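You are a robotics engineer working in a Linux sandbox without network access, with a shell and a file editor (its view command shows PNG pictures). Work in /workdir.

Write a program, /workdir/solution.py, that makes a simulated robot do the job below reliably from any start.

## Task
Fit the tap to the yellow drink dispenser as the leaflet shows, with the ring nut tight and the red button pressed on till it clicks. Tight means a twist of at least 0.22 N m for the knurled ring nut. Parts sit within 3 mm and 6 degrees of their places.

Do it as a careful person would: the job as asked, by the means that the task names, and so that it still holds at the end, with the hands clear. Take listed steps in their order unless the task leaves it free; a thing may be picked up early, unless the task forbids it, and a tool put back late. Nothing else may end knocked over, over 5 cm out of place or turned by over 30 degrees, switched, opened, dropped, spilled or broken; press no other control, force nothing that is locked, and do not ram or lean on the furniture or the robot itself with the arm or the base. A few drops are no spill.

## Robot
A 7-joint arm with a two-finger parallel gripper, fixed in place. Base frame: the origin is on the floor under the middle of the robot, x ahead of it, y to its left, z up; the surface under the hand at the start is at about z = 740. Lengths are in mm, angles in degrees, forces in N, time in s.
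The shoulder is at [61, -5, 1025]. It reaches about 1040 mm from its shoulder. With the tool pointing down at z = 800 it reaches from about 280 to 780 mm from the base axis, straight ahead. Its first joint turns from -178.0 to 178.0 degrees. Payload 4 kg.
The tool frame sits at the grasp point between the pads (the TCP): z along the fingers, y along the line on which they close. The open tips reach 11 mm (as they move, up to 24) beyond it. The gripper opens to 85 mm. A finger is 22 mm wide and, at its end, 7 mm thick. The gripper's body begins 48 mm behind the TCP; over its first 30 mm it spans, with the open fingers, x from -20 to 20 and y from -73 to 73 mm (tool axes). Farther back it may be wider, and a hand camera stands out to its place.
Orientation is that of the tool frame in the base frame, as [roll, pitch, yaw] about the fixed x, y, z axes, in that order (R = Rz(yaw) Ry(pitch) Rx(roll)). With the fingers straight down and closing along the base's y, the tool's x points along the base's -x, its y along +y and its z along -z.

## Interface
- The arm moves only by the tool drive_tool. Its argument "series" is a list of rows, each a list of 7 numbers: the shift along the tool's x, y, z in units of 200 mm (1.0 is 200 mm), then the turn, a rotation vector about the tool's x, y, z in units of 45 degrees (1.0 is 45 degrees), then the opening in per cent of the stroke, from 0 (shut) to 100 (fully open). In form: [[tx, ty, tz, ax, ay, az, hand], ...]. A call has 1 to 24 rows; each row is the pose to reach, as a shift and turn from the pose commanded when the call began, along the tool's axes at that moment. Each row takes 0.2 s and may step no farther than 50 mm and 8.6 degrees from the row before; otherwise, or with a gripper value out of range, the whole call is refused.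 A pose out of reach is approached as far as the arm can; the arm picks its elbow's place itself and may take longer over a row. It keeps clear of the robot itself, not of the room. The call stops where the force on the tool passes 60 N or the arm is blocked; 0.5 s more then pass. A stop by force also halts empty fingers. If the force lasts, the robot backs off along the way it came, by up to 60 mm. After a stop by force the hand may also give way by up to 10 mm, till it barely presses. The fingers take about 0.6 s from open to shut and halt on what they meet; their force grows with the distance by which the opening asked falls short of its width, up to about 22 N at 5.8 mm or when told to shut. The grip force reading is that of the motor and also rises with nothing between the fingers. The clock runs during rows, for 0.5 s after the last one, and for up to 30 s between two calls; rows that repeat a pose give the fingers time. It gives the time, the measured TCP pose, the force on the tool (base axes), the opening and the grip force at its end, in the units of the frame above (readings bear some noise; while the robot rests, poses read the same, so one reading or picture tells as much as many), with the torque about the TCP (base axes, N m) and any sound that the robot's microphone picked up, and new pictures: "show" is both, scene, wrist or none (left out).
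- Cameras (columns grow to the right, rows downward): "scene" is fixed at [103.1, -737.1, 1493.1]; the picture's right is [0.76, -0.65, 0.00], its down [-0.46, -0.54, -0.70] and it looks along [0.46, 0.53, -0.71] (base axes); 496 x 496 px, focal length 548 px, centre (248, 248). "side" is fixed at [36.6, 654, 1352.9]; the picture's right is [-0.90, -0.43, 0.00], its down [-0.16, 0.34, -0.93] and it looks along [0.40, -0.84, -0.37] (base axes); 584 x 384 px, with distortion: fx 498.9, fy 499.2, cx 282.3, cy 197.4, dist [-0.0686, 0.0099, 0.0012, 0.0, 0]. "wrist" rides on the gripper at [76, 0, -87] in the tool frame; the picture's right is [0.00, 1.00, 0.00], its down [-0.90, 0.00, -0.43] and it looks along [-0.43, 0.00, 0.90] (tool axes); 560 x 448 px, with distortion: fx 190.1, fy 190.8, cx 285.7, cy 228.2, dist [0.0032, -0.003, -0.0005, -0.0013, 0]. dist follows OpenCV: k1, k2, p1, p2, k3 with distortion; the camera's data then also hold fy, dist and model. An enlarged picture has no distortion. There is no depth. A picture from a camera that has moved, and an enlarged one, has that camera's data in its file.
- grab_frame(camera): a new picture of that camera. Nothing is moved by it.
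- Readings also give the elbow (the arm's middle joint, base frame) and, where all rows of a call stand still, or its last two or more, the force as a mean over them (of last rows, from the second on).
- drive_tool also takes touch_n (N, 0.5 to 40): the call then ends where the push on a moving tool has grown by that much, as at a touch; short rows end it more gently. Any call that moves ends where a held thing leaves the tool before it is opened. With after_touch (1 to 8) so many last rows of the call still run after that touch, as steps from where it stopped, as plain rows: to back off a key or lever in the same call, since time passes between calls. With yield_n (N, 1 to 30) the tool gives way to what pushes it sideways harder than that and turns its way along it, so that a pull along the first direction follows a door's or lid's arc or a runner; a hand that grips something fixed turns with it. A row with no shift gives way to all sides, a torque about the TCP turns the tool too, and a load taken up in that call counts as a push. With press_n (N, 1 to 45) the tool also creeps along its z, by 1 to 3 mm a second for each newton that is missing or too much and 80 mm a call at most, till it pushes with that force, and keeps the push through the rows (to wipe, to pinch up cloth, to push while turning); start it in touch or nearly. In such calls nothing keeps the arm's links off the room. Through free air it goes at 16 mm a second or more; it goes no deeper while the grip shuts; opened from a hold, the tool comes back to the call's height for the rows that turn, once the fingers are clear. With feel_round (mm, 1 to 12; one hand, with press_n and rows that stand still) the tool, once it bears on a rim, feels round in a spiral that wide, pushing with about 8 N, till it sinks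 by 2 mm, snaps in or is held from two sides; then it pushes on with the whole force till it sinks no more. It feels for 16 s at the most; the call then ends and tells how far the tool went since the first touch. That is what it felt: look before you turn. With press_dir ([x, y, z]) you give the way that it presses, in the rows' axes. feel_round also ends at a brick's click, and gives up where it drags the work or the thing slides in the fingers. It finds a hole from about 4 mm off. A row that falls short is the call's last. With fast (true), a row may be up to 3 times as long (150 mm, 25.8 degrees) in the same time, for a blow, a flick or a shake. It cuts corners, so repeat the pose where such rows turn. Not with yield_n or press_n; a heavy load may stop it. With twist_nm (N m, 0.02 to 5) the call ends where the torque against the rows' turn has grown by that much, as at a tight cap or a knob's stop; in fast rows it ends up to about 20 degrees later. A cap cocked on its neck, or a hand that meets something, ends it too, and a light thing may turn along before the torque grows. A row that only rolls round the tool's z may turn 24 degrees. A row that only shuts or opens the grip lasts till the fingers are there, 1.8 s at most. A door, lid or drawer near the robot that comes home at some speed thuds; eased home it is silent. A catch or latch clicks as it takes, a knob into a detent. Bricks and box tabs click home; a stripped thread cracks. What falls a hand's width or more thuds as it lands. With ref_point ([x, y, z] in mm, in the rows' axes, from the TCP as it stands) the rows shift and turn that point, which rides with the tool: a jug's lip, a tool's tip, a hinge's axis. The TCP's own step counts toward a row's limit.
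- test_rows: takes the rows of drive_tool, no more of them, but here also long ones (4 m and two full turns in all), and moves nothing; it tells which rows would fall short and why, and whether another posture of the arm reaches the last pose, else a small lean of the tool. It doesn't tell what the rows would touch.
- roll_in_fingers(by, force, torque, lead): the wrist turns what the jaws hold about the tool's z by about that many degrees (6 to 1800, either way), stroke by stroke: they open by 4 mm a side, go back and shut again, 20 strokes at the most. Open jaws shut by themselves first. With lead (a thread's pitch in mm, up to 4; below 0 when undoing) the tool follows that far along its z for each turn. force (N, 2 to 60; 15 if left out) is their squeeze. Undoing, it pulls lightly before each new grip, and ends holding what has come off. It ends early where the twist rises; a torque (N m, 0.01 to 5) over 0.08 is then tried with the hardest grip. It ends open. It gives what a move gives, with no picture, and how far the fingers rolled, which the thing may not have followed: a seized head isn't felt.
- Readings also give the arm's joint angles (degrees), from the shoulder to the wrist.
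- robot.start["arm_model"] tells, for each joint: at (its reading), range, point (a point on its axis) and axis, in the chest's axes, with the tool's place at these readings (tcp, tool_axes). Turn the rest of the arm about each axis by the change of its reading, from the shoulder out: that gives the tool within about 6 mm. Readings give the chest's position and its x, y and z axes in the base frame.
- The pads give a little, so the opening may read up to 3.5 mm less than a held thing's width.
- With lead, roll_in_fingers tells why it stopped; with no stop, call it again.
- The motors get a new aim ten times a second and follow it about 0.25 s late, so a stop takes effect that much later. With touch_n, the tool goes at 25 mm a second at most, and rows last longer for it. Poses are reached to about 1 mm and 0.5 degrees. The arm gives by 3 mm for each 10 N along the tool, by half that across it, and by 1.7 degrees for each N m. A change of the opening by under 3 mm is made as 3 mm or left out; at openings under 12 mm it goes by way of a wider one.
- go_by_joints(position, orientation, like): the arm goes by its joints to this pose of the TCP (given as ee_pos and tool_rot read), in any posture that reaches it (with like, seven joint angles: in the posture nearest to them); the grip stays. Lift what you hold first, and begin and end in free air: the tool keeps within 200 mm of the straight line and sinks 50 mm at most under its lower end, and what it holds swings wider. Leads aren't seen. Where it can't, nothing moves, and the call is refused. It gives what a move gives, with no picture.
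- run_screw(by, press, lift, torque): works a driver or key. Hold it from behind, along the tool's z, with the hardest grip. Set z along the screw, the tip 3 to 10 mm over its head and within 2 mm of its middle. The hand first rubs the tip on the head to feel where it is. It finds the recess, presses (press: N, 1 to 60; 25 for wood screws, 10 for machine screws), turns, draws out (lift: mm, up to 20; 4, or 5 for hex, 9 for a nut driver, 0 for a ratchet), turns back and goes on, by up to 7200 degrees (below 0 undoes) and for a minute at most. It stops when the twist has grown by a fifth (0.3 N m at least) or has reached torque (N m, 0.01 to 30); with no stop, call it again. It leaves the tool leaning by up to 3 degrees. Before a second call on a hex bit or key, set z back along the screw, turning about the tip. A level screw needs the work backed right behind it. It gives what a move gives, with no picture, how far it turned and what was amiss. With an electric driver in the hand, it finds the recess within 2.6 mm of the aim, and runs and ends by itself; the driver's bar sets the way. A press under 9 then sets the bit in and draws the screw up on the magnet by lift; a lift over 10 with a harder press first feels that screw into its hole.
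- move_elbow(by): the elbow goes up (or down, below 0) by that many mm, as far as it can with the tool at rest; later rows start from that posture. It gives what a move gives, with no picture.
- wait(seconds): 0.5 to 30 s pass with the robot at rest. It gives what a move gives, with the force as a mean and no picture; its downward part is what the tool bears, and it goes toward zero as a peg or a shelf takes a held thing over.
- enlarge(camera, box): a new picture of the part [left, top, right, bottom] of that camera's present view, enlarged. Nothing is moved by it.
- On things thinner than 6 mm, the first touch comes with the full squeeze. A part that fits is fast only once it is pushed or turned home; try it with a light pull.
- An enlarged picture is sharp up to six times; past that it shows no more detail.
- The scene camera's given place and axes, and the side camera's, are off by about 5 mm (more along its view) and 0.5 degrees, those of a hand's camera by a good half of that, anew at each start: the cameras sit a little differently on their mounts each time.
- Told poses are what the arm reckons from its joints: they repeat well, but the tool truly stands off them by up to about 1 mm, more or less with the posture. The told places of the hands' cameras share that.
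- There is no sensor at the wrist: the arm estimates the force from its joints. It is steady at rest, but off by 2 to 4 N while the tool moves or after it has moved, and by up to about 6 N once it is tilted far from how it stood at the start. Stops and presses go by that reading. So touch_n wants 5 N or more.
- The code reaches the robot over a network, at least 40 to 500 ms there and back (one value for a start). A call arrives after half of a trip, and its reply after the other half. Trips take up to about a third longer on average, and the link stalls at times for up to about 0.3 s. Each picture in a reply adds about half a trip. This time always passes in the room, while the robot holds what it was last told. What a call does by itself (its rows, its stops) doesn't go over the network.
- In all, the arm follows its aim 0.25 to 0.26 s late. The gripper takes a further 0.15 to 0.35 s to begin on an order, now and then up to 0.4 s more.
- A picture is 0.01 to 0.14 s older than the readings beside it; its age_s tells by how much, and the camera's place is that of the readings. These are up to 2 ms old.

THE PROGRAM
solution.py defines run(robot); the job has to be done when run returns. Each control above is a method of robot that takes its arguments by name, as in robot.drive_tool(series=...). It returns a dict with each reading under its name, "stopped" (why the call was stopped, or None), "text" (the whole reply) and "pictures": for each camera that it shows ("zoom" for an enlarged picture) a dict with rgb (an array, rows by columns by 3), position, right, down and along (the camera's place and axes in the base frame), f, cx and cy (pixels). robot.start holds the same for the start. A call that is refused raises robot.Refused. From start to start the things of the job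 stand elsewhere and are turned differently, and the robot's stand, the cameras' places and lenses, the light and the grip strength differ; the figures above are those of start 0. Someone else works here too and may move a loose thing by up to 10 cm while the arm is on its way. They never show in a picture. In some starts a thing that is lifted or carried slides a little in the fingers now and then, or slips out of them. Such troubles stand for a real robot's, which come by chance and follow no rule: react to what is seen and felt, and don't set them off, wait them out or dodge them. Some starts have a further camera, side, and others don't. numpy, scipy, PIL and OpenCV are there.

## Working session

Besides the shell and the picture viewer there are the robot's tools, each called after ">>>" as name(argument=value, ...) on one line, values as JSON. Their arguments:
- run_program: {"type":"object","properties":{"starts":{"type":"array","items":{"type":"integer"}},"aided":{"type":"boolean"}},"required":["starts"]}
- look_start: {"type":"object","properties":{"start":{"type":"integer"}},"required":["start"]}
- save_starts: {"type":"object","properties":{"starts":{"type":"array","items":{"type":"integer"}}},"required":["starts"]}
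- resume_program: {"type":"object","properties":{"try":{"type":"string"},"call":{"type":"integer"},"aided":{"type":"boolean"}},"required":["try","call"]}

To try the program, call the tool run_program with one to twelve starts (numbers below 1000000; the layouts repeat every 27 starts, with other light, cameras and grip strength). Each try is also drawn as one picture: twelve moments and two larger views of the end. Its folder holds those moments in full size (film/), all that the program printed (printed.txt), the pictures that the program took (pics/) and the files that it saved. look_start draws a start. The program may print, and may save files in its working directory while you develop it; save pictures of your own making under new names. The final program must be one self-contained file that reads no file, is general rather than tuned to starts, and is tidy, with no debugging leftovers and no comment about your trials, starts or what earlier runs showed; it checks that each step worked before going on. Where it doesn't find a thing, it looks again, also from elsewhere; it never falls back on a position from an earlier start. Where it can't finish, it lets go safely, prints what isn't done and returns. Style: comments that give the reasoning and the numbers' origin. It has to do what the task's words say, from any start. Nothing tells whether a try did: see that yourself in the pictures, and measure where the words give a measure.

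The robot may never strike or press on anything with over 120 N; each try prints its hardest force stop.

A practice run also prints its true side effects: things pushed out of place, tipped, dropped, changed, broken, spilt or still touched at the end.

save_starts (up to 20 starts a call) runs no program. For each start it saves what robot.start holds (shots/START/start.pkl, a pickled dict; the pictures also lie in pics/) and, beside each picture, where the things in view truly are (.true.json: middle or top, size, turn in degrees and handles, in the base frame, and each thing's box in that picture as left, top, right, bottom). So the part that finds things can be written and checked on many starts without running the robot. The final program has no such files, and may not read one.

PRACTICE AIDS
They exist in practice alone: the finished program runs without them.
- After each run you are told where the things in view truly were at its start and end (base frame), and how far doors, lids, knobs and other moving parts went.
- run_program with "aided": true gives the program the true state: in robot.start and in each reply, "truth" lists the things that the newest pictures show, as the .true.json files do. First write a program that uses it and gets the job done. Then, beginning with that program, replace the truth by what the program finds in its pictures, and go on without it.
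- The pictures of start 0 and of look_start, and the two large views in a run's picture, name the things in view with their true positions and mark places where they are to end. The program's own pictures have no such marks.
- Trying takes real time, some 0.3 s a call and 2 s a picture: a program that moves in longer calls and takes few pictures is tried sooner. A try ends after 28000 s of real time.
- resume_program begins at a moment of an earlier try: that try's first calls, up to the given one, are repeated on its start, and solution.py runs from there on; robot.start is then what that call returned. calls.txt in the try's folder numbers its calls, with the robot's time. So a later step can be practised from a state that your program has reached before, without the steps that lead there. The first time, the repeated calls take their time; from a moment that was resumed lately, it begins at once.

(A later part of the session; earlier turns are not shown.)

```bash
cd /workdir && wc -l src/*.py && cat src/10_head.py src/20_shapes.py
```

```text
   78 src/10_head.py
  160 src/20_shapes.py
  147 src/30_view.py
  194 src/40_arm.py
  363 src/50_bench.py
  545 src/60_job.py
 1487 total
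"""Fit the tap to the drink dispenser, in the leaflet's order: seal, spout, ring nut, stem, button.

Every part is a turned shape of known size, so it is found and measured by matching its outline to the edges
in enlarged pictures of the hand camera: on the table, again in the fingers, and once more on the dispenser.
Lengths are in mm, angles in degrees, and a pose is a pair (place, 3x3 axes).
"""
from dataclasses import dataclass
from itertools import islice, product

import cv2
import numpy as np
from scipy.ndimage import map_coordinates, maximum_filter
from scipy.optimize import least_squares, minimize
from scipy.spatial import cKDTree
from scipy.spatial.transform import Rotation

X, Y, Z = np.eye(3)


class Trouble(Exception):
    """A step cannot be finished."""


def unit(v):
    return v / np.linalg.norm(v, axis=-1, keepdims=True)


def turn(vector):
    """The rotation by a rotation vector in degrees."""
    return Rotation.from_rotvec(vector, degrees=True).as_matrix()


def turn_from(a, b):
    """The rotation vector that takes the axes a to the axes b."""
    return Rotation.from_matrix(b @ a.T).as_rotvec(degrees=True)


def placed(pose, points):
    """Points given in a frame that stands at this pose."""
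    return points @ pose[1].T + pose[0]


def joined(frame, pose):
    """A pose given in a frame, as seen from outside that frame."""
    return placed(frame, pose[0]), frame[1] @ pose[1]


def inverse(pose):
    return -pose[0] @ pose[1], pose[1].T


def raised(pose, height):
    return pose[0] + Z * height, pose[1]


def wrap(angle):
    return (angle + 180) % 360 - 180


def heading(v):
    return np.degrees(np.arctan2(v[1], v[0]))


def level(angle):
    """The level unit vector with this heading."""
    return turn(Z * angle) @ X


def between(a, b):
    return np.degrees(np.arccos(np.clip(unit(a) @ unit(b), -1, 1)))


def swing(a, b):
    """The shortest rotation vector that takes direction a to direction b."""
    axis = np.cross(a, b)
    return axis / (np.linalg.norm(axis) + 1e-12) * between(a, b)


# ---------------------------------------------------------------------------------------------------- shapes

class Lathe:
    """A turned solid, from the corners (radius, height) of its section, set at a pose in a shape's frame."""
    CELL = 0.1

    def __init__(self, corners, place=(0, 0, 0), axes=np.eye(3), blunt=()):
        self.corners = np.array(corners, float)
        self.place, self.axes = np.array(place, float), axes
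        self.blunt = blunt  # corners that show no edge
        self.low = np.array([0, self.corners[:, 1].min() - 1])
        cells = np.round((self.corners - self.low) / self.CELL).astype(np.int32)
        section = np.zeros(cells.max(0)[::-1] + 10, np.uint8)
        cv2.fillPoly(section, [cells], 1)
        # Shrunk a little, so that a point on the surface is not hidden by that same surface.
        self.section = cv2.erode(section, np.ones((5, 5), np.uint8)) > 0

    def moved(self, height):
        return Lathe(self.corners, self.place + Z * height, self.axes, self.blunt)

    def holds(self, points):
        q = (points - self.place) @ self.axes
        rows, columns = self.section.shape
        r = np.minimum(np.hypot(q[..., 0], q[..., 1]) / self.CELL + 0.5, columns - 1).astype(int)
        h = np.clip((q[..., 2] - self.low[1]) / self.CELL + 0.5, 0, rows - 1).astype(int)
        return self.section[h, r]

    @staticmethod
    def circle(r, h, gap):
        a = np.linspace(0, 2 * np.pi, max(12, int(2 * np.pi * r / gap)), endpoint=False)
        return np.c_[r * np.cos(a), r * np.sin(a), h + 0 * a], np.c_[-np.sin(a), np.cos(a), 0 * a]

    def sides(self):
        return zip(self.corners, np.roll(self.corners, -1, axis=0))

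    def edges(self, eye, gap):
        """Points on the rims and on the walls' contours as seen from eye, with the direction of their line."""
        eye = (eye - self.place) @ self.axes
        lines = [self.circle(r, h, gap) for k, (r, h) in enumerate(self.corners) if r > 0 and k not in self.blunt]
        for (r0, h0), (r1, h1) in self.sides():
            if r0 == r1 and h1 > h0 + 2 and np.hypot(*eye[:2]) > r0 > 0:
                h = np.arange(h0 + gap / 2, h1, gap)
                for side in (-1, 1):
                    a = np.arctan2(eye[1], eye[0]) + side * np.arccos(r0 / np.hypot(*eye[:2]))
                    lines.append((np.c_[r0 * np.cos(a) + 0 * h, r0 * np.sin(a) + 0 * h, h], np.tile(Z, (len(h), 1))))
        points, directions = (np.vstack(part) for part in zip(*lines))
        return points @ self.axes.T + self.place, directions @ self.axes.T

    def skin(self, gap):
        """Points spread over the surface, with their outward normals."""
        rings = []
        for a, b in self.sides():
            count, (dr, dh) = int(np.linalg.norm(b - a) / gap + 0.5), unit(b - a)
            for k in range(count if a[0] + b[0] > 0 else 0):
                points, tangents = self.circle(*(a + (b - a) * (k + 0.5) / count), gap)
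                rings.append((points, np.cross(tangents, Z) * dh - Z * dr))
        points, normals = (np.vstack(part) for part in zip(*rings))
        return points @ self.axes.T + self.place, normals @ self.axes.T


class Shape:
    """One or more turned solids. Its z is the axis, with z = 0 at its underside."""
    RAY = np.geomspace(0.3, 90, 70)  # distances at which a line of sight is tried

    def __init__(self, *solids, hidden_by=()):
        self.solids, self.hidden_by = solids, tuple(hidden_by)
        self.points, self.normals = (np.vstack(part) for part in zip(*(s.skin(2.0) for s in solids)))
        self.middle = (self.points.min(0) + self.points.max(0)) / 2

    def visible(self, points, eye):
        rays = points[:, None] + unit(eye - points)[:, None] * self.RAY[:, None]
        return ~np.any([s.holds(rays).any(1) for s in self.solids + self.hidden_by], axis=0)

    def outline(self, pose, view, gap):
        """The edge points that this view sees, with their directions, in the shape's own frame."""
        eye = np.linalg.solve(pose[1], view.eye - pose[0])
        points, directions = (np.vstack(part) for part in zip(*(s.edges(eye, gap) for s in self.solids)))
        keep = self.visible(points, eye) & view.sees(placed(pose, points))
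        return points[keep], directions[keep]

    def colour(self, pose, view):
        """The median colour of the surfaces that face the camera."""
        eye = np.linalg.solve(pose[1], view.eye - pose[0])
        points = self.points[self.normals @ unit(eye) > 0.6]
        points = placed(pose, points[self.visible(points, eye)])
        points = points[view.sees(points)]
        return np.median(view.sample(view.rgb, points), axis=0) + 1 if len(points) else np.ones(3)


def ring(inner, outer, height, bevel=0.8):
    """A ring with bevelled edges. Of the lower bevels only the ends of the walls can be seen."""
    return Lathe([(inner + bevel, 0), (outer - bevel, 0), (outer, bevel), (outer, height - bevel),
                  (outer - bevel, height), (inner + bevel, height), (inner, height - bevel), (inner, bevel)])


# All sizes were measured on the parts, in enlarged pictures from several sides.
SEAL = Shape(ring(10.6, 18, 8))
SPOUT = Shape(ring(10.6, 17, 20),
              Lathe([(4.5, 16), (6.5, 16), (6.5, 44.3), (5.8, 45), (4.5, 45)], (0, 0, 10), turn(Y * 90), blunt=(0, 1)))
# The nut's 12 knurls reach out to 18 mm; between them no round edge shows.
NUT = Shape(Lathe([(11.4, 0), (16.5, 0), (17.3, 1), (17.3, 13), (16.5, 14), (11.4, 14), (10.55, 13.1), (10.55, 0.9)],
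                  blunt=(2, 3)))
STEM = Shape(Lathe([(0, 0), (3.4, 0), (4.8, 2), (4.8, 7), (4.8, 24.5), (4.1, 24.5), (4.1, 30), (7.5, 30), (7.5, 39),
                    (6.6, 40), (0, 40)], blunt=(2, 4, 6, 8)))
BUTTON = Shape(Lathe([(9.5, 0), (13.5, 0), (13.5, 17), (13.2, 17.3), (13.2, 21.3), (8, 22.7), (0, 23), (0, 18),
                      (9.5, 18)], blunt=(3, 5, 8)))
HOLDER = Shape(ring(5.5, 12.5, 16, bevel=0.7))  # the wooden socket on the parts board
# The dispenser's threaded stub, with z = 0 at its top. The dispenser's own top is 56 below.
STUB = Shape(Lathe([(5.55, -56), (22.5, -56), (21.1, -53), (10.2, -53), (10.2, -17.6), (8.55, -16.4), (8.55, -0.8),
                    (7.9, 0), (6.75, 0), (5.55, -1.2)], blunt=(0,)))
# The dispenser, from the top of its stub, with x toward the ribs that take the spout's nozzle.
DECK, FLOOR = -56, -200  # its upper face, and the table
BAND = (-145, -32)  # the yellow band's ends
RIBS = np.array([[(23, 8, DECK), (35, 14, -32)], [(23, -14, DECK), (35, -8, -32)]])
DISPENSER = np.array([[(-172, -62, FLOOR), (50, 62, DECK)],  # the body is two boxes, for its rounded edges
                      [(-172, -72, FLOOR + 10), (52, 72, DECK - 10)],
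                      [(-224, -58, FLOOR), (-172, 58, DECK - 22)], *RIBS])  # cap and handle
BOARD = 8  # the parts board's thickness


@dataclass(eq=False)
class Part:
    name: str
    shape: Shape
    tints: str
    width: float  # across the grip
    band: tuple = (0, 0)  # the heights, over its underside, between which the pads can bear on it
    hold: float = 0  # how far the fingertips must stay over its underside for it to be fitted
    seat: float = 0  # its underside's height from the stub's top when it is home
    entry: float = 0  # the same when it first meets the stub, or the stem's head
    squeeze: float = 0  # the opening that is asked to hold it
    reversible: bool = False  # whether it fits either way up
    likeness: float = 0.52  # the least score that counts as seeing it; chance gives 0.3 to 0.4
    falls: tuple = (20, 40, 90)  # the tilts near which it may come to rest after a fall
    core: Shape = None  # its round body, if that isn't all of it

    def __post_init__(self):
        self.core = self.core or self.shape

    def foot(self, pose):
        """The height of its lowest point."""
        return placed(pose, self.shape.points)[:, 2].min()

    def middle(self, pose):
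        return placed(pose, self.core.middle)

    def turned_over(self, pose):
        return placed(pose, 2 * self.core.middle), pose[1] @ turn(X * 180)


# The seal is held lightly: a full grip flattens it to 25 mm, and then it won't pass the thread.
SEAL_PART = Part('seal', SEAL, 'black', 36, (1.8, 6.2), hold=1.2, seat=-53, squeeze=31.5, reversible=True)
SPOUT_PART = Part('spout', SPOUT, 'blue', 34, (3, 17), hold=5, seat=-45, reversible=True, core=Shape(SPOUT.solids[0]))
NUT_PART = Part('ring nut', NUT, 'plain', 36, (2, 12), hold=3.5, seat=-25)
STEM_PART = Part('valve stem', STEM, 'plain or black', 15, (31, 38), hold=32.5, seat=-30, likeness=0.42, falls=(85, 180))
BUTTON_PART = Part('button', BUTTON, 'red', 27, (2, 16), hold=8.5, seat=-8, entry=10, falls=(90, 180))
PARTS = SEAL_PART, SPOUT_PART, NUT_PART, STEM_PART, BUTTON_PART
HOLDER_PART = Part('holder', HOLDER, 'wood', 26)
```

```bash
cd /workdir && cat src/30_view.py src/40_arm.py
```

```text
# ---------------------------------------------------------------------------------------------------- pictures

class View:
    """A picture with its camera. mount is the camera's error: a shift and a turn along its own axes."""

    def __init__(self, picture, mount=np.zeros(6), blockers=()):
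        self.rgb = picture['rgb'].astype(np.float32)
        self.size = np.array(self.rgb.shape[1::-1])
        self.focal = np.array([picture['f'], picture.get('fy', picture['f'])])
        self.centre = np.array([picture['cx'], picture['cy']])
        axes = np.array([picture['right'], picture['down'], picture['along']]).T
        self.told = np.array(picture['position']), Rotation.from_matrix(axes).as_matrix()
        self.remount(mount)
        self.fields = {}
        self.free = np.ones(self.rgb.shape[:2], np.uint8)
        for corners in blockers:  # convex bodies in front of everything else: the fingers
            cv2.fillConvexPoly(self.free, cv2.convexHull(self.project(corners).astype(np.int32)), 0)

    def remount(self, mount):
        place, axes = self.told
        self.eye, self.axes = place + axes @ mount[:3], axes @ turn(mount[3:])

    def project(self, points):
        v = (points - self.eye) @ self.axes
        return self.centre + self.focal * v[..., :2] / np.maximum(v[..., 2:], 1)

    def at_height(self, pixels, z):
        """Where the rays through these pixels come down to the height z."""
        pixels = np.asarray(pixels, float)
        rays = np.concatenate([(pixels - self.centre) / self.focal, np.ones_like(pixels[..., :1])], -1) @ self.axes.T
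        return self.eye + rays * (z - self.eye[2]) / np.minimum(rays[..., 2:], -0.05)

    def scale(self, point):
        """Pixels for each mm at this point."""
        return self.focal[0] / max((point - self.eye) @ self.axes[:, 2], 20)

    def sees(self, points):
        pixels = self.project(points)
        inside = np.all((pixels > 2) & (pixels < self.size - 3), axis=-1)
        u, v = np.clip(pixels, 0, self.size - 1).astype(int).T
        return inside & (self.free[v, u] > 0)

    def sample(self, image, points):
        u, v = np.clip(self.project(points) + 0.5, 0, self.size - 1).astype(int).T
        return image[v, u]

    def field(self, blur, sharp=False):
        """Each pixel's edge as a vector at twice the gradient's angle, so that either polarity counts alike
        and clutter averages to nothing. Its length saturates at 1, or, if sharp, peaks on the very edge."""
        key = round(blur, 1), sharp
        if key not in self.fields:
            # The logarithm makes an edge count by its contrast, in shade as in light.
            image = cv2.GaussianBlur(np.log(self.rgb + 20), (0, 0), key[0])
            gx, gy = (cv2.Scharr(image, -1, *d) * (key[0] + 0.7) / 32 for d in ((1, 0), (0, 1)))
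            xx, yy, xy = (gx * gx).mean(2), (gy * gy).mean(2), (gx * gy).mean(2)
            power = xx + yy
            floor = 3 * np.median(power) + 0.012 ** 2  # well above this camera's grain
            divisor = (power + floor) ** (0.75 if sharp else 1)
            self.fields[key] = np.dstack([(xx - yy) / divisor, 2 * xy / divisor]).astype(np.float32)
        return self.fields[key]

    def normals(self, points, directions):
        """The pixels of edge points, and the field that an edge through each of them would have."""
        pixels = self.project(points)
        tx, ty = (self.project(points + 0.1 * directions) - pixels).T
        return pixels, np.c_[ty * ty - tx * tx, -2 * tx * ty] / (tx * tx + ty * ty + 1e-9)[:, None]

    def agreement(self, outline, pose, blur, sharp=False):
        """How well an outline at this pose lies on edges: 1 at best, 0 by chance."""
        if len(outline[0]) < 10:
            return 0.0
        pixels, wanted = self.normals(placed(pose, outline[0]), outline[1] @ pose[1].T)
        field = self.field(blur, sharp)
        return sum(map_coordinates(field[..., k], pixels.T[::-1], order=1) @ wanted[:, k] for k in (0, 1)) / len(pixels)


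def sweep(view, shape, axes, z, near=None, within=np.inf, count=1, blur=0.3):
    """The best (score, pose) of a shape with these axes and its origin at the height z, anywhere in the view."""
    width, height = view.size
    # Within a tile the changing line of sight shifts the shape's top and foot by 1 mm at most.
    tile = int(np.clip(4 * view.focal[0] / np.ptp(shape.points @ axes[2]), 60, 140))
    scores = np.full((height, width), -1, np.float32)
    lift = axes @ shape.middle
    places = view.at_height(np.dstack(np.meshgrid(np.arange(width), np.arange(height))), z + lift[2]) - lift
    allowed = np.linalg.norm(places[..., :2] - (0 if near is None else near[:2]), axis=-1) <= within
    field = view.field(max(0.7, blur * view.scale(places[height // 2, width // 2])))
    field = np.pad(field * view.free[..., None], ((height, height), (height, height), (0, 0)))
    for top in range(0, height, tile):
        for left in range(0, width, tile):
            rows, columns = np.nonzero(allowed[top:top + tile, left:left + tile])
            if not len(rows):
                continue
            low = np.array([left + columns.min(), top + rows.min()])
            high = np.array([left + columns.max(), top + rows.max()]) + 1
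            middle = (low + high) // 2
            place = places[middle[1], middle[0]]
            eye = np.linalg.solve(axes, view.eye - place)
            points, directions = (np.vstack(p) for p in zip(*(s.edges(eye, 1.5) for s in shape.solids)))
            keep = shape.visible(points, eye)
            at, wanted = view.normals(points[keep] @ axes.T + place, directions[keep] @ axes.T)
            at = np.round(at - middle).astype(int)
            reach = np.abs(at).max(initial=0)
            if view.scale(place) < 0.5 or not 0 < reach <= height:
                continue
            kernel = np.zeros((2 * reach + 1, 2 * reach + 1, 2), np.float32)
            np.add.at(kernel, (at[:, 1] + reach, at[:, 0] + reach), wanted / len(at))
            (u0, v0), (u1, v1) = low + height - reach, high + height + reach
            scores[low[1]:high[1], low[0]:high[0]] = cv2.matchTemplate(field[v0:v1, u0:u1], kernel, cv2.TM_CCORR)
    scores[~allowed] = -1
    peaks = np.argwhere((scores == maximum_filter(scores, 15)) & (scores > 0))
    peaks = sorted(peaks, key=lambda p: -scores[p[0], p[1]])[:count]
    return [(float(scores[v, u]), (places[v, u], axes)) for v, u in peaks]


def best_of(found):
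    """The best of several (score, pose)."""
    return max(found, key=lambda f: f[0], default=(0, None))


def fit(views, shape, pose, shifts, turns=(), blurs=(0.6, 0.3, 0.13)):
    """Move a pose till the shape's outline lies on the edges, from coarse to fine; gives (score, pose).

    shifts and turns are the ways in which it may move (vectors in mm, rotation vectors in degrees), each as
    long as it takes to move the outline by about 1 mm. blurs are in mm."""
    ways = np.array([np.r_[s, 0, 0, 0] for s in shifts] + [np.r_[0, 0, 0, t] for t in turns])

    def moved(amounts):
        change = amounts @ ways
        axes = turn(change[3:]) @ pose[1] if len(turns) else pose[1]
        return pose[0] + (pose[1] - axes) @ shape.middle + change[:3], axes

    for blur in blurs:
        seen = [(v, shape.outline(pose, v, 1.0), max(0.7, blur * v.scale(pose[0]))) for v in views]
        simplex = np.vstack([np.zeros(len(ways)), np.eye(len(ways)) * blur])
        best = minimize(lambda a: -sum(v.agreement(outline, moved(a), b, True) for v, outline, b in seen), simplex[0],
                        method='Nelder-Mead', options=dict(initial_simplex=simplex, xatol=0.01, fatol=1, maxfev=400))
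        pose = moved(best.x)
    return float(np.mean([v.agreement(outline, pose, b) for v, outline, b in seen])), pose


def free_shifts(view, point):
    """Shifts across the line of sight and along it; the latter shows only in the size, so it is longer."""
    ray = unit(point - view.eye)
    across = unit(np.cross(ray, view.axes[:, 1]))
    return across, np.cross(ray, across), 6 * ray


# ---------------------------------------------------------------------------------------------------- the arm

def tip(opening):
    """How far the fingertips reach beyond the TCP. They swing on an arc; measured by touching the table."""
    return np.interp(opening, (15, 27, 36, 50, 65, 85), (23.9, 23.5, 22.7, 20.3, 17.7, 11))


def hand_boxes(opening):
    """The hand as boxes [low corner, high corner] in the tool frame: pads, links and palm, then wrist and camera."""
    y, z = opening / 2, tip(opening)
    finger = np.array([[(-11, y, z - 38), (11, y + 7.5, z)], [(-15, y, -50), (15, y + 32, z - 36)]])
    body = [[(-20, -73, -90), (20, 73, -48)], [(-46, -46, -320), (46, 46, -68)], [(40, -28, -125), (104, 28, -66)]]
    return np.concatenate([finger, np.sort(finger * [1, -1, 1], axis=1), body])


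def corners(box):
    return np.array([(x, y, z) for x in box[:, 0] for y in box[:, 1] for z in box[:, 2]])


def box_skin(box):
    """Points about 8 mm apart on a box's faces."""
    points = np.stack(np.meshgrid(*(np.linspace(a, b, int((b - a) / 8) + 2) for a, b in box.T)), -1).reshape(-1, 3)
    return points[np.any((points == box[0]) | (points == box[1]), axis=1)]


def clearance(pose, opening, points):
    """How far the hand stays from these points; below 0 if it would meet them."""
    local = (points - pose[0]) @ pose[1]
    gaps = np.array([np.maximum(low - local, local - high) for low, high in hand_boxes(opening)])
    return (np.linalg.norm(np.maximum(gaps, 0), axis=2) + np.minimum(gaps.max(2), 0)).min(initial=100)


def pointing_down(yaw):
    """The tool's axes with the fingers straight down and the camera on the side of this heading."""
    return turn(Z * yaw) @ np.diag([1.0, -1, -1])


class Arm:
    """The arm with its hand and hand camera."""
    CAMERA = np.array([76.0, 0, -87])  # the camera's told place in the tool frame
    UPPER, FORE, WRIST = 420.8, 314.5, 309.5  # from shoulder to elbow, to wrist, to TCP, by the arm's model
    REACH = 724  # the wrist gets 735 from the shoulder; the rest keeps the elbow bent
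    TWIST = 158  # the last joint ends at 175, and close to that the tool drifts off its line

    def __init__(self, robot):
        self.robot, start = robot, robot.start
        self.shoulder = np.array(start['chest position']) + np.array(start['arm_model']['point'][0]) * [1, 1, 0]
        self.drift = np.zeros(3)  # the camera's told place is steadier than the TCP's, so it corrects that
        self.mount = np.zeros(6)
        self.opening, self.clicked = 85, False
        self.read(start)
        self.aim = self.pose
        self.lens = View(start['pictures']['wrist'])
        self.camera_axes = self.pose[1].T @ self.lens.axes

    def read(self, reply):
        self.reply = reply
        self.pose = (np.array(reply['ee_pos']) + self.drift,
                     Rotation.from_euler('xyz', reply['tool_rot'], degrees=True).as_matrix())
        self.width, self.grip_force = reply['gripper_width'], reply['grasp_force']
        self.clicked |= any(line.startswith('heard') and ('snap' in line or 'click' in line)
                            for line in reply['text'].splitlines())

    def polar(self, pose):
        """A pose as the arm meets it: azimuth, radius, height, the last joint's twist, and two angles of lean."""
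        away = pose[0] - self.shoulder
        axes = turn(-Z * heading(away)) @ pose[1]
        lean = swing(-Z, axes[:, 2])
        return np.array([heading(away), np.hypot(*away[:2]), pose[0][2], heading(turn(-lean) @ axes[:, 0]), *lean[:2]])

    def reaches(self, pose):
        return np.linalg.norm(pose[0] - self.WRIST * pose[1][:, 2] - self.shoulder) <= self.REACH

    def suits(self, pose):
        """Whether the arm can take this pose with its elbow up and every joint short of its end."""
        (x, _, z), wrist = pose[1].T, pose[0] - self.WRIST * pose[1][:, 2] - self.shoulder
        distance = np.linalg.norm(wrist)
        if not 270 < distance <= self.REACH:  # the elbow is folded fully at 243
            return False
        side = unit(np.cross(Z, wrist))
        dip = np.arccos((distance ** 2 + self.FORE ** 2 - self.UPPER ** 2) / (2 * distance * self.FORE))
        forearm = turn(side * np.degrees(dip)) @ wrist
        hinge = unit(np.cross(forearm, z))
        last = heading([x @ np.cross(z, hinge), x @ hinge])
        # The wrist bends by 117 degrees at most, and it has to bend downward, or the forearm would flip over.
        return between(forearm, z) <= 112 and hinge @ side > 0.1 and max(abs(last), abs(self.polar(pose)[3])) <= self.TWIST

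    def comes_down_to(self, pose, height):
        """Whether the arm can come straight down to this pose from this height."""
        over = self.from_polar(*self.polar(raised(pose, height - pose[0][2])))
        return self.suits(pose) and self.reaches(raised(pose, 20)) and self.suits(over)

    def from_polar(self, azimuth, radius, z, twist, sideways=0, inward=0):
        """The pose with these figures. If it is out of reach the fingers lean outward, which draws the wrist in."""
        place = self.shoulder * [1, 1, 0] + radius * level(azimuth) + Z * z
        for extra in np.arange(0, 40, 0.5):
            pose = place, turn(Z * azimuth) @ turn([sideways, inward - extra, 0]) @ pointing_down(twist)
            if self.reaches(pose):
                break
        return pose

    def leg(self, start, goal, step):
        """Poses from start to goal, round the base and never through the last joint's end."""
        a, b = self.polar(start), self.polar(goal)
        count = 1
        while count < 300:
            path = [start] + [self.from_polar(*(a + (b - a) * k / count)) for k in range(1, count + 1)]
            # A row may turn by 8.6 degrees at most.
            excess = max(max(np.linalg.norm(q[0] - p[0]) / step, np.linalg.norm(turn_from(p[1], q[1])) / 8.3)
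                         for p, q in zip(path, path[1:]))
            if excess <= 1:
                return path[1:]
            count = int(np.ceil(count * excess))
        raise Trouble('a place is out of reach')

    def move(self, *goals, step=45, **options):
        """Go through these poses. False if something stopped the tool on the way."""
        path = [self.aim]
        for goal in goals:
            path += self.leg(path[-1], goal, step)
        path = path[1:] + path[-1:]  # a last row at rest lets the arm catch up
        for first in range(0, len(path), 20):  # 20 rows stay under half a turn
            poses = path[first:first + 20]
            place, axes = self.aim
            rows = [[*(p - place) @ axes / 200, *turn_from(axes, a) @ axes / 45, self.opening / 0.85] for p, a in poses]
            self.read(self.robot.drive_tool(series=np.array(rows).tolist(), **options))
            if self.reply['stopped'] or 'out of reach' in self.reply['text']:
                self.aim = self.pose
                return False
            self.aim = poses[-1]
        return True

    def shift(self, vector, **options):
        return self.move((self.aim[0] + vector, self.aim[1]), **options)

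    def settle(self, goal):
        """The joints stick by about half a millimetre, so go on until the readings agree."""
        for _ in range(4):
            if not self.move(goal):
                break
            # What the robot aims at isn't told, so part of each miss is put down to that.
            miss, tilt = self.pose[0] - goal[0], turn_from(goal[1], self.pose[1])
            self.aim = goal[0] + 0.5 * miss, turn(0.5 * tilt) @ goal[1]
            if np.linalg.norm(miss[:2]) < 0.4 and abs(miss[2]) < 0.8:
                break

    def feel(self, goal, force=6, step=3):
        """Go gently toward a pose. True if the tool met something on the way."""
        return not self.move(goal, step=step, touch_n=force)

    def travel(self, goal, height):
        """Up to this height, across, and down to the goal. False if something stopped the tool."""
        ends = [(np.array([*p[:2], max(p[2], height)]), axes) for p, axes in (self.aim, goal)]
        return self.move(*ends, goal)

    def grip(self, opening):
        self.opening = opening
        self.read(self.robot.drive_tool(series=[[0, 0, 0, 0, 0, 0, opening / 0.85]] * 2))

    def unfold(self, goal):
        """Go to a pose with the elbow up and the forearm untwisted, so that the last joint reads the twist."""
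        self.shift(Z * max(0, goal[0][2] - self.aim[0][2]))
        azimuth, _, _, twist = self.polar(goal)[:4]
        try:
            self.read(self.robot.go_by_joints(
                position=goal[0].tolist(), like=[azimuth, 15, 0, 80, 0, 85, twist],
                orientation=Rotation.from_matrix(goal[1]).as_euler('xyz', degrees=True).tolist()))
            self.aim = self.pose
        except self.robot.Refused:
            self.move(goal)

    def look(self, point, span, blockers=()):
        """An enlarged view round a point, span mm wide there. Things behind the blockers are left out."""
        place, axes = self.pose
        lens = self.lens
        lens.eye, lens.axes = place + axes @ self.CAMERA, axes @ self.camera_axes
        half = np.clip(span * lens.scale(point) / lens.size[0], 1 / 6, 1) * lens.size / 2
        middle = np.clip(lens.project(point), half, lens.size - half)
        box = np.round(np.r_[middle - half, middle + half]).astype(int).tolist()
        picture = self.robot.enlarge(camera='wrist', box=box)['pictures']['zoom']
        change = picture['position'] - lens.eye
        self.drift = self.drift + change
        self.pose, self.aim = (place + change, axes), (self.aim[0] + change, self.aim[1])
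        fingers = [placed(self.pose, corners(box)) for box in hand_boxes(self.width)[:5]]
        return View(picture, self.mount, fingers + list(blockers))

    def above(self, point, z, twist=0, back=40):
        """A pose at the height z for a look at this point, which lies back mm ahead of the TCP, on the camera's side."""
        axes = pointing_down(heading(point - self.shoulder) + twist)
        azimuth, radius, _, twist = self.polar((point - back * axes[:, 0], axes))[:4]
        # Nearer than 300 the arm meets itself; farther than 640 the hand would come over the leaflet.
        return self.from_polar(azimuth, np.clip(radius, 300, 640), z, twist)
```

```bash
cd /workdir && cat src/50_bench.py
```

```text
# ---------------------------------------------------------------------------------------------------- the bench

def yellowness(view):
    """About 0.42 on the dispenser's band, under 0.3 on wood and near 0.1 on white."""
    r, g, b = np.moveaxis(cv2.GaussianBlur(view.rgb, (0, 0), 1.2), 2, 0)
    return (g - b) / (r + 15) * (r > g)


def yellow_middle(view, z):
    """The middle of the yellow band, taken to be at the height z, or None."""
    yellow = yellowness(view)
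    points = view.at_height(np.argwhere(yellow > max(0.3, 0.75 * np.percentile(yellow, 99.7)))[:, ::-1], z)
    if len(points) < 100:
        return None
    # The leaflet's drawings are yellow too, but small.
    middle = np.median(points, axis=0)
    points = points[np.linalg.norm(points - middle, axis=1) < 140]
    return points.mean(0) if len(points) > 1500 * view.scale(middle) ** 2 else None


def band_side(view, top):
    """How much yellower the band is than the white round a stub at top, and the stub's pose that shows it."""
    band = np.array([(x, y, DECK) for x in range(BAND[0] + 5, BAND[1], 4) for y in (-52, -46, -40, 40, 46, 52)])
    white = np.array([(x, y, DECK) for x in range(BAND[1] + 2, 44, 4) for y in range(-52, 53, 8)])
    yellow = yellowness(view)
    poses = [(top, turn(Z * yaw)) for yaw in range(0, 360, 2)]
    return best_of([(view.sample(yellow, placed(p, band)).mean() - view.sample(yellow, placed(p, white)).mean(), p)
                    for p in poses])


class Bench:
    """What is known of the table: the dispenser, the parts on it, and the loose things."""

    def __init__(self, arm):
        self.arm = arm
        self.top = 740 - FLOOR  # the stub's height; a guess until it has been touched
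        self.stub = None  # the pose of its top, with x toward the ribs
        self.fitted = {}  # the height, from that top, of each part that is on
        self.loose = {}  # the pose of each loose thing
        self.upset = set()  # the parts that need not stand upright any more
        self.leads = []  # places where the part that is wanted only seemed to be
        self.white = np.ones(3)  # what the hand camera makes of white

    @property
    def safe(self):
        """A height at which the hand passes over the tap with the stem, the longest part, hanging from it."""
        return self.top + 88

    # The dispenser

    def tap_solids(self):
        return [*STUB.solids, *(s.moved(height) for part, height in self.fitted.items() for s in part.shape.solids)]

    def tap_points(self):
        return placed(self.stub, Shape(*self.tap_solids()).points)

    def find_dispenser(self):
        """Find the yellow band, first with the scene camera and else from above, then the stub next to it."""
        arm = self.arm
        seen = yellow_middle(View(arm.robot.grab_frame(camera='scene')['pictures']['scene']), self.top - 80)
        spots = [arm.shoulder * [1, 1, 0] + 520 * level(azimuth) for azimuth in (-45, 0, 45, -90, 90)]
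        tap = Shape(*(solid for solid in self.tap_solids() if solid.axes[2, 2] == 1))  # no nozzle
        for spot in ([] if seen is None else [seen]) + spots:
            spot[2] = self.top + DECK
            arm.unfold(arm.above(spot, self.top + 180))
            band = yellow_middle(arm.look(spot, 900), spot[2])
            if band is None:
                continue
            arm.move(arm.above(band, self.top + 180))
            view = arm.look(band, 440)
            found = []
            for score, (place, _) in sweep(view, tap, np.eye(3), self.top, band, 160, count=8):
                contrast, pose = band_side(view, place)
                found.append((score + 2 * contrast, pose))
            for _, self.stub in sorted(found, key=lambda f: -f[0])[:2]:
                if self.measure_stub(arm.look(self.stub[0], 130), within=10):
                    return
        raise Trouble('the dispenser is not to be seen')

    def measure_stub(self, view, within=6):
        """Bring the stub's pose up to date from this view. False if it isn't near where it was."""
        tap = Shape(*self.tap_solids())
        # The fitted parts help to find the stub, but they have play on it, so the stub alone is measured.
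        bare = tap if STEM_PART in self.fitted else Shape(tap.solids[0], hidden_by=tap.solids[1:])
        score, pose = best_of([fit([view], bare, start, (X, Y), blurs=(0.3, 0.13))
                               for _, start in sweep(view, tap, self.stub[1], self.top, self.stub[0], within)])
        if score < 0.4:
            return False
        # The band's edge is square to the ribs and much longer than they are, so it tells the heading best.
        edge = np.array([(BAND[1], y, DECK) for y in np.arange(-46, 47)])
        edge = edge[view.sees(placed(pose, edge))]
        outline, blur = (edge, np.tile(Y, (len(edge), 1))), max(0.7, 0.4 * view.scale(pose[0]))
        turned = max([(pose[0], turn(Z * angle) @ pose[1]) for angle in np.arange(-25, 25, 0.25)],
                     key=lambda p: view.agreement(outline, p, blur, sharp=True))
        self.stub = turned if view.agreement(outline, turned, blur) > 0.4 else pose
        return True

    def on_stub(self, views, part):
        """The pose of a part that all these views show on the stub, home or not, or None."""
        found = []
        for height in np.arange(part.seat, part.entry + 3, 4):
            shape = Shape(*part.core.solids, hidden_by=[solid.moved(-height) for solid in self.tap_solids()])
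            _, pose = fit(views, shape, raised(self.stub, height), (X, Y, Z * 2), blurs=(1.0, 0.5, 0.25))
            if np.linalg.norm((pose[0] - self.stub[0])[:2]) < 2.5 and abs(pose[0][2] - self.top - height) < 3:
                found.append((min(view.agreement(shape.outline(pose, view, 1), pose, 0.25 * view.scale(pose[0]))
                                  for view in views), pose))
        score, pose = best_of(found)
        self.scores = found  # DEV
        if score > 0.5:  # 0.65 to 0.9 if it is there, and under 0.4 if not
            return self.aim_nozzle(views[-1], pose) if part is SPOUT_PART else pose
        return None

    def stub_pixel(self, view, within, rough=False):
        """Where a view shows the bare stub's top, or None. If rough, its distance may be off by 10 mm."""
        place, axes = self.stub
        _, start = best_of([found for off in ((-7, 0, 7) if rough else (0,))
                            for found in sweep(view, STUB, axes, self.top + off, place, within)])
        if not start:
            return None
        score, pose = fit([view], STUB, start, free_shifts(view, place) if rough else (X, Y), blurs=(0.3, 0.13))
        return view.project(pose[0]) if score > 0.35 else None

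    def calibrate(self):
        """Find how the hand camera truly sits: from every side it must show the stub in one and the same place.

        False if it doesn't, as when the dispenser is moved meanwhile."""
        arm = self.arm
        azimuth = heading(self.stub[0] - arm.shoulder)
        arm.opening = 60
        arm.move((self.stub[0] + Z * 45, pointing_down(azimuth)))
        view = arm.look(self.stub[0] - Z * 15, 110)
        pixel = self.stub_pixel(view, 14, rough=True)
        if pixel is None:
            return False
        place = view.at_height(pixel, self.top)
        # Pictures can't tell a low camera from a high stub, so the shut fingers feel its height.
        arm.grip(0)
        touched = arm.feel((place + Z * 10, arm.aim[1]))
        top = arm.pose[0][2] - tip(0)
        arm.move((place + Z * 42, arm.aim[1]))
        arm.grip(60)
        if not touched:
            return False
        self.top = place[2] = top
        self.stub = place, self.stub[1]
        views = []
        # Twist of the hand, and the stub's place from the TCP: where parts are held, where the stub is
        # measured later, and far off, which tells a turn of the camera from a shift.
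        for twist, ahead, below in ((0, 0, 42), (120, 0, 42), (60, 62, 48), (0, 40, 170), (-60, 62, 48), (-120, 0, 42)):
            axes = pointing_down(azimuth + twist)
            arm.move((place - axes @ (ahead, 0, below), axes))
            views.append(arm.look(place - Z * 15, 90))
        for within in (14, 2, 1):
            sights = [(view, self.stub_pixel(view, within, rough=within > 2)) for view in views]
            sights = [sight for sight in sights if sight[1] is not None]
            if len(sights) < 4:
                return False

            def misses(unknowns):
                point = np.array([*unknowns[6:], top])
                for view in views:
                    view.remount(unknowns[:6])
                # Sights agree to about 0.15 mm; the mount is told to about 3 mm and 0.3 degrees.
                return np.concatenate([(view.project(point) - pixel) / view.scale(point) / 0.15 for view, pixel in sights]
                                      + [unknowns[:3] / 3, unknowns[3:6] / 0.3])

            best = least_squares(misses, np.r_[arm.mount, self.stub[0][:2]], loss='soft_l1', f_scale=2).x
            worst = np.abs(misses(best)).max()
            self.stub = np.array([*best[6:], top]), self.stub[1]
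        if len(sights) < 5 or worst > 6:
            return False
        arm.mount = best[:6]
        deck = np.array([(x, y, DECK) for x in range(-24, 40, 4) for y in (-36, -30, 30, 36)])
        colours = np.vstack([view.sample(view.rgb, placed(self.stub, deck)) for view in views])
        colours = colours[colours.max(1) <= min(245, np.median(colours.max(1)))]  # glare has no colour
        self.white = np.median(colours / colours[:, 1:2], axis=0) if len(colours) else self.white
        return self.measure_stub(arm.look(self.stub[0] - Z * 20, 130), within=2)

    # The loose things

    def obstacles(self, but):
        """Points on all that is known to stand on the table, but one part."""
        return np.vstack([placed(self.stub, box_skin(box)) for box in DISPENSER] + [self.tap_points()[::4]]
                         + [placed(pose, part.shape.points[::4]) for part, pose in self.loose.items() if part is not but])

    def board_points(self, view, point):
        """Points on the wooden board near this point."""
        grid = np.array([(point[0] + x, point[1] + y, self.top + FLOOR + BOARD)
                         for x in range(-45, 46, 3) for y in range(-45, 46, 3)])
        grid = grid[view.sees(grid)]
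        r, g, b = (view.sample(cv2.blur(view.rgb, (5, 5)), grid) / self.white).T
        return grid[(r > 1.3 * b) & (r < 1.6 * g)]

    def on_deck(self, point):
        return point[2] > self.top + DECK - 30

    def levels(self, point):
        """The heights of what a part near this point may rest on: the dispenser, or the table and the board."""
        return self.top + np.array([DECK] if self.on_deck(point) else [FLOOR, FLOOR + BOARD])

    def look_down(self, point, span):
        """A view round a point, without what the dispenser and its tap hide there."""
        boxes = [box for box in DISPENSER if self.top + box[1, 2] > self.levels(point)[0] + 5]
        return self.arm.look(point, span, [placed(self.stub, corners(box)) for box in boxes] + [self.tap_points()])

    def tint(self, colour, view):
        """The name of a colour. The exposure changes from view to view, so darkness is judged within the view."""
        r, g, b = colour / self.white
        if r > 1.6 * g:
            return 'red'
        if b > 1.45 * r:
            return 'blue'
        if g < 0.55 * np.median(view.rgb[..., 1][view.free > 0]):
            return 'black'
        return 'wood' if r > 1.25 * b else 'plain'

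    def aim_nozzle(self, view, pose):
        """A spout's pose, turned about its axis till the nozzle is blue and the strips beside it are not.

        Edges alone would be misled by the stripe of glare along the nozzle."""
        def blueness(points):
            r, _, b = (view.sample(view.rgb, points) / self.white + 5).T
            return np.mean(np.where(view.sees(points), np.clip(np.log(b / r), 0, 0.5), 0.25))

        def match(turned):
            line = placed(turned, np.array([(x, 0, 10) for x in range(26, 44)]))
            aside = unit(np.cross(turned[1][:, 0], line[9] - view.eye))
            inside, outside = (np.vstack([line + aside * y, line - aside * y]) for y in (5, 8.5))
            return 2 * blueness(inside) - blueness(outside)

        return max([(pose[0], pose[1] @ turn(Z * spin)) for spin in range(0, 360, 2)], key=match)

    def candidates(self, view, part, tilt, near, within, but):
        """Rough poses, the likeliest first, where a part at this tilt shows its outline and its colour."""
        found = []
        # Neighbouring attitudes are 12 degrees apart, which is 4 mm at a part's end; the blur bridges that.
        count = max(1, round(30 * np.sin(np.radians(tilt))))
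        for yaw in np.arange(count) * 360 / count:
            axes = turn(Z * yaw) @ turn(Y * tilt)
            z = self.levels(near).mean() - (part.core.points @ axes[2]).min()
            found += sweep(view, part.core, axes, z, near - axes @ part.core.middle, within, 5, 0.6 if count > 1 else 0.4)
        # Seen from above, the holes of other parts pass for the colourless ones.
        others = [*but] + [other.middle(pose) for other, pose in self.loose.items()
                           if 'plain' in part.tints and other not in (part, STEM_PART, HOLDER_PART)]
        for score, pose in sorted(found, key=lambda f: -f[0])[:60]:
            pixel, scale = view.project(part.middle(pose)), view.scale(pose[0])
            if (score > 0.25 and all(np.linalg.norm(pixel - view.project(other)) > 14 * scale for other in others)
                    and view.sees(placed(pose, part.core.points)).mean() > 0.75
                    and self.tint(part.core.colour(pose, view), view) in part.tints):
                yield self.aim_nozzle(view, pose) if part is SPOUT_PART else pose

    def rest(self, views, part, pose, z):
        """The best (score, pose) of a part that is seen near this pose, keeps its tilt, and rests at the height z."""
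        ray = part.middle(pose) - views[0].eye
        start = pose[0] + ray * (z - part.foot(pose)) / ray[2], pose[1]
        turns = [Z * 2.5] * bool(part is SPOUT_PART or abs(pose[1][2, 2]) < 0.999)
        return fit(views, part.shape, start, (X, Y), turns, blurs=(1.0, 0.5, 0.25, 0.13))

    def prop(self, views, part, pose):
        """The best (score, pose) of a part that is seen near this pose and may lean on something."""
        score, pose = fit(views, part.shape, pose, (X, Y, Z * 2), [pose[1][:, k] * 4 for k in (0, 1)], (1.0, 0.5, 0.25))
        if part.reversible and pose[1][2, 2] < 0:
            pose = part.turned_over(pose)
        if part is not SPOUT_PART:
            pose = pose[0], turn(Z * heading(pose[1][:, 2])) @ turn(Y * between(pose[1][:, 2], Z))  # with a level y
        return score - 0.05, pose  # with more freedom anything fits a little better

    def spot(self, views, part, point, within=np.inf, but=()):
        """The pose of a part in views round this point, or None. It takes two views to tell how far a part leans."""
        found, levels = [], self.levels(point)[-1:] if part is HOLDER_PART else self.levels(point)
        for tilt in (0,) + part.falls * (part in self.upset):
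            score, pose = best_of([self.rest(views, part, pose, z) for view in views
                                   for pose in islice(self.candidates(view, part, tilt, point, within, but), 3)
                                   for z in levels])
            found.append((score - 0.02 * (tilt > 0), pose))
            if pose and tilt and len(views) > 1:
                found.append(self.prop(views, part, pose))
        score, pose = best_of(found)
        self.scores = found  # DEV
        return pose if score > part.likeness + 0.06 * (part not in self.upset) else None

    def follow(self, view, part):
        """The pose of a part in a close view, if it still lies as it did within 15 mm of where it was, or None."""
        pose = self.loose[part]
        score, pose = best_of([self.rest([view], part, start, part.foot(pose))
                               for _, start in sweep(view, part.core, pose[1], pose[0][2], pose[0], 15, count=2, blur=0.5)])
        return pose if score > part.likeness - 0.05 and self.tint(part.core.colour(pose, view), view) in part.tints else None

    def take_stock(self, view, point, but=None):
        """Note the loose things in a view round this point. One that isn't seen is still avoided where it was."""
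        for part in (SPOUT_PART, BUTTON_PART, SEAL_PART, NUT_PART, HOLDER_PART, STEM_PART):
            if part in self.fitted or part is but:
                continue
            known = part.middle(self.loose[part]) if part in self.loose else None
            pose = self.spot([view], part, known, 15) if known is not None and view.sees(known[None])[0] else None
            pose = pose or self.spot([view], part, point)
            if pose:
                self.loose[part] = pose

    def look_over(self, point, aside=0, span=340):
        """A view round this point. It is aslant, since from straight above the lamp glares on the parts and the stem
        is a mere disc, and it is from the side away from what would hide things, or aside from that."""
        arm = self.arm
        hider = self.stub[0] if self.on_deck(point) else placed(self.stub, -85 * X)
        away = wrap(heading(point - hider) - heading(point - arm.shoulder))
        arm.opening = 85
        arm.travel(arm.above(point, self.safe + 12, np.clip(away, -110, 110) + aside, back=-70), self.safe)
        return self.look_down(point, span)

    def spots(self):
        """Points whose views together cover the table within reach."""
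        arm = self.arm
        azimuth = heading(self.stub[0] - arm.shoulder)
        return [arm.shoulder * [1, 1, 0] + radius * level(azimuth + np.degrees(along / radius)) + Z * (self.top + FLOOR)
                for radius in (450, 680) for along in range(-570, 571, 190)]

    def survey(self):
        """Look over the table, outward from what has been found, until every part has been seen."""
        spots = self.spots()
        while spots and any(part not in self.loose for part in PARTS):
            middle = np.mean([self.stub[0]] + [pose[0] for pose in self.loose.values()], axis=0)
            spot = spots.pop(np.argmin([np.linalg.norm(spot - middle) for spot in spots]))
            self.take_stock(self.look_over(spot), spot)

    def confirm(self, part, pose):
        """Measure a part that seems to be at this pose from two sides, and note it. False if it isn't there.

        A drawing on the leaflet, or a chance likeness, doesn't fit both views at once."""
        point = part.middle(pose)
        views = [self.look_over(point, aside, 150) for aside in range(-45, 46, 45 if part in self.upset else 90)]
        found = self.spot([v for v in views if v.sees(placed(pose, part.core.points)).mean() > 0.5], part, point, 25)
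        if found:
            # The nut looks the same either way up, so which way it lies is kept from what was known.
            inverted = part is NUT_PART and between(found[1][:, 2], pose[1][:, 2]) > 120
            # Whatever else was noted in this very place was a mistake.
            self.loose = {p: at for p, at in self.loose.items() if np.linalg.norm(p.middle(at) - part.middle(found)) > 15}
            self.loose[part] = part.turned_over(found) if inverted else found
        return bool(found)

    def search(self, part, near):
        """Make sure of a part's place. If it isn't where it was, look for it outward from there or from this point."""
        known = self.loose.pop(part, None)
        if known and self.confirm(part, known):
            return
        near = part.middle(known) if known else near
        self.upset.add(part)
        deck = placed(self.stub, np.array([(-30, -30, DECK), (-30, 30, DECK)]))  # the tap hides a strip from each side
        below = np.array([*near[:2], self.top + FLOOR])
        spots = sorted([*deck, below, *self.spots()], key=lambda spot: np.linalg.norm(spot - near))
        for aside in (0, 40):
            for spot in spots:
                view = self.look_over(spot, aside)
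                for _ in range(3):
                    pose = self.spot([view], part, spot, but=self.leads)
                    if not pose:
                        break
                    if self.confirm(part, pose):
                        return
                    self.leads.append(part.middle(pose))
            self.leads = []
        raise Trouble(f'the {part.name} is not to be seen')
```

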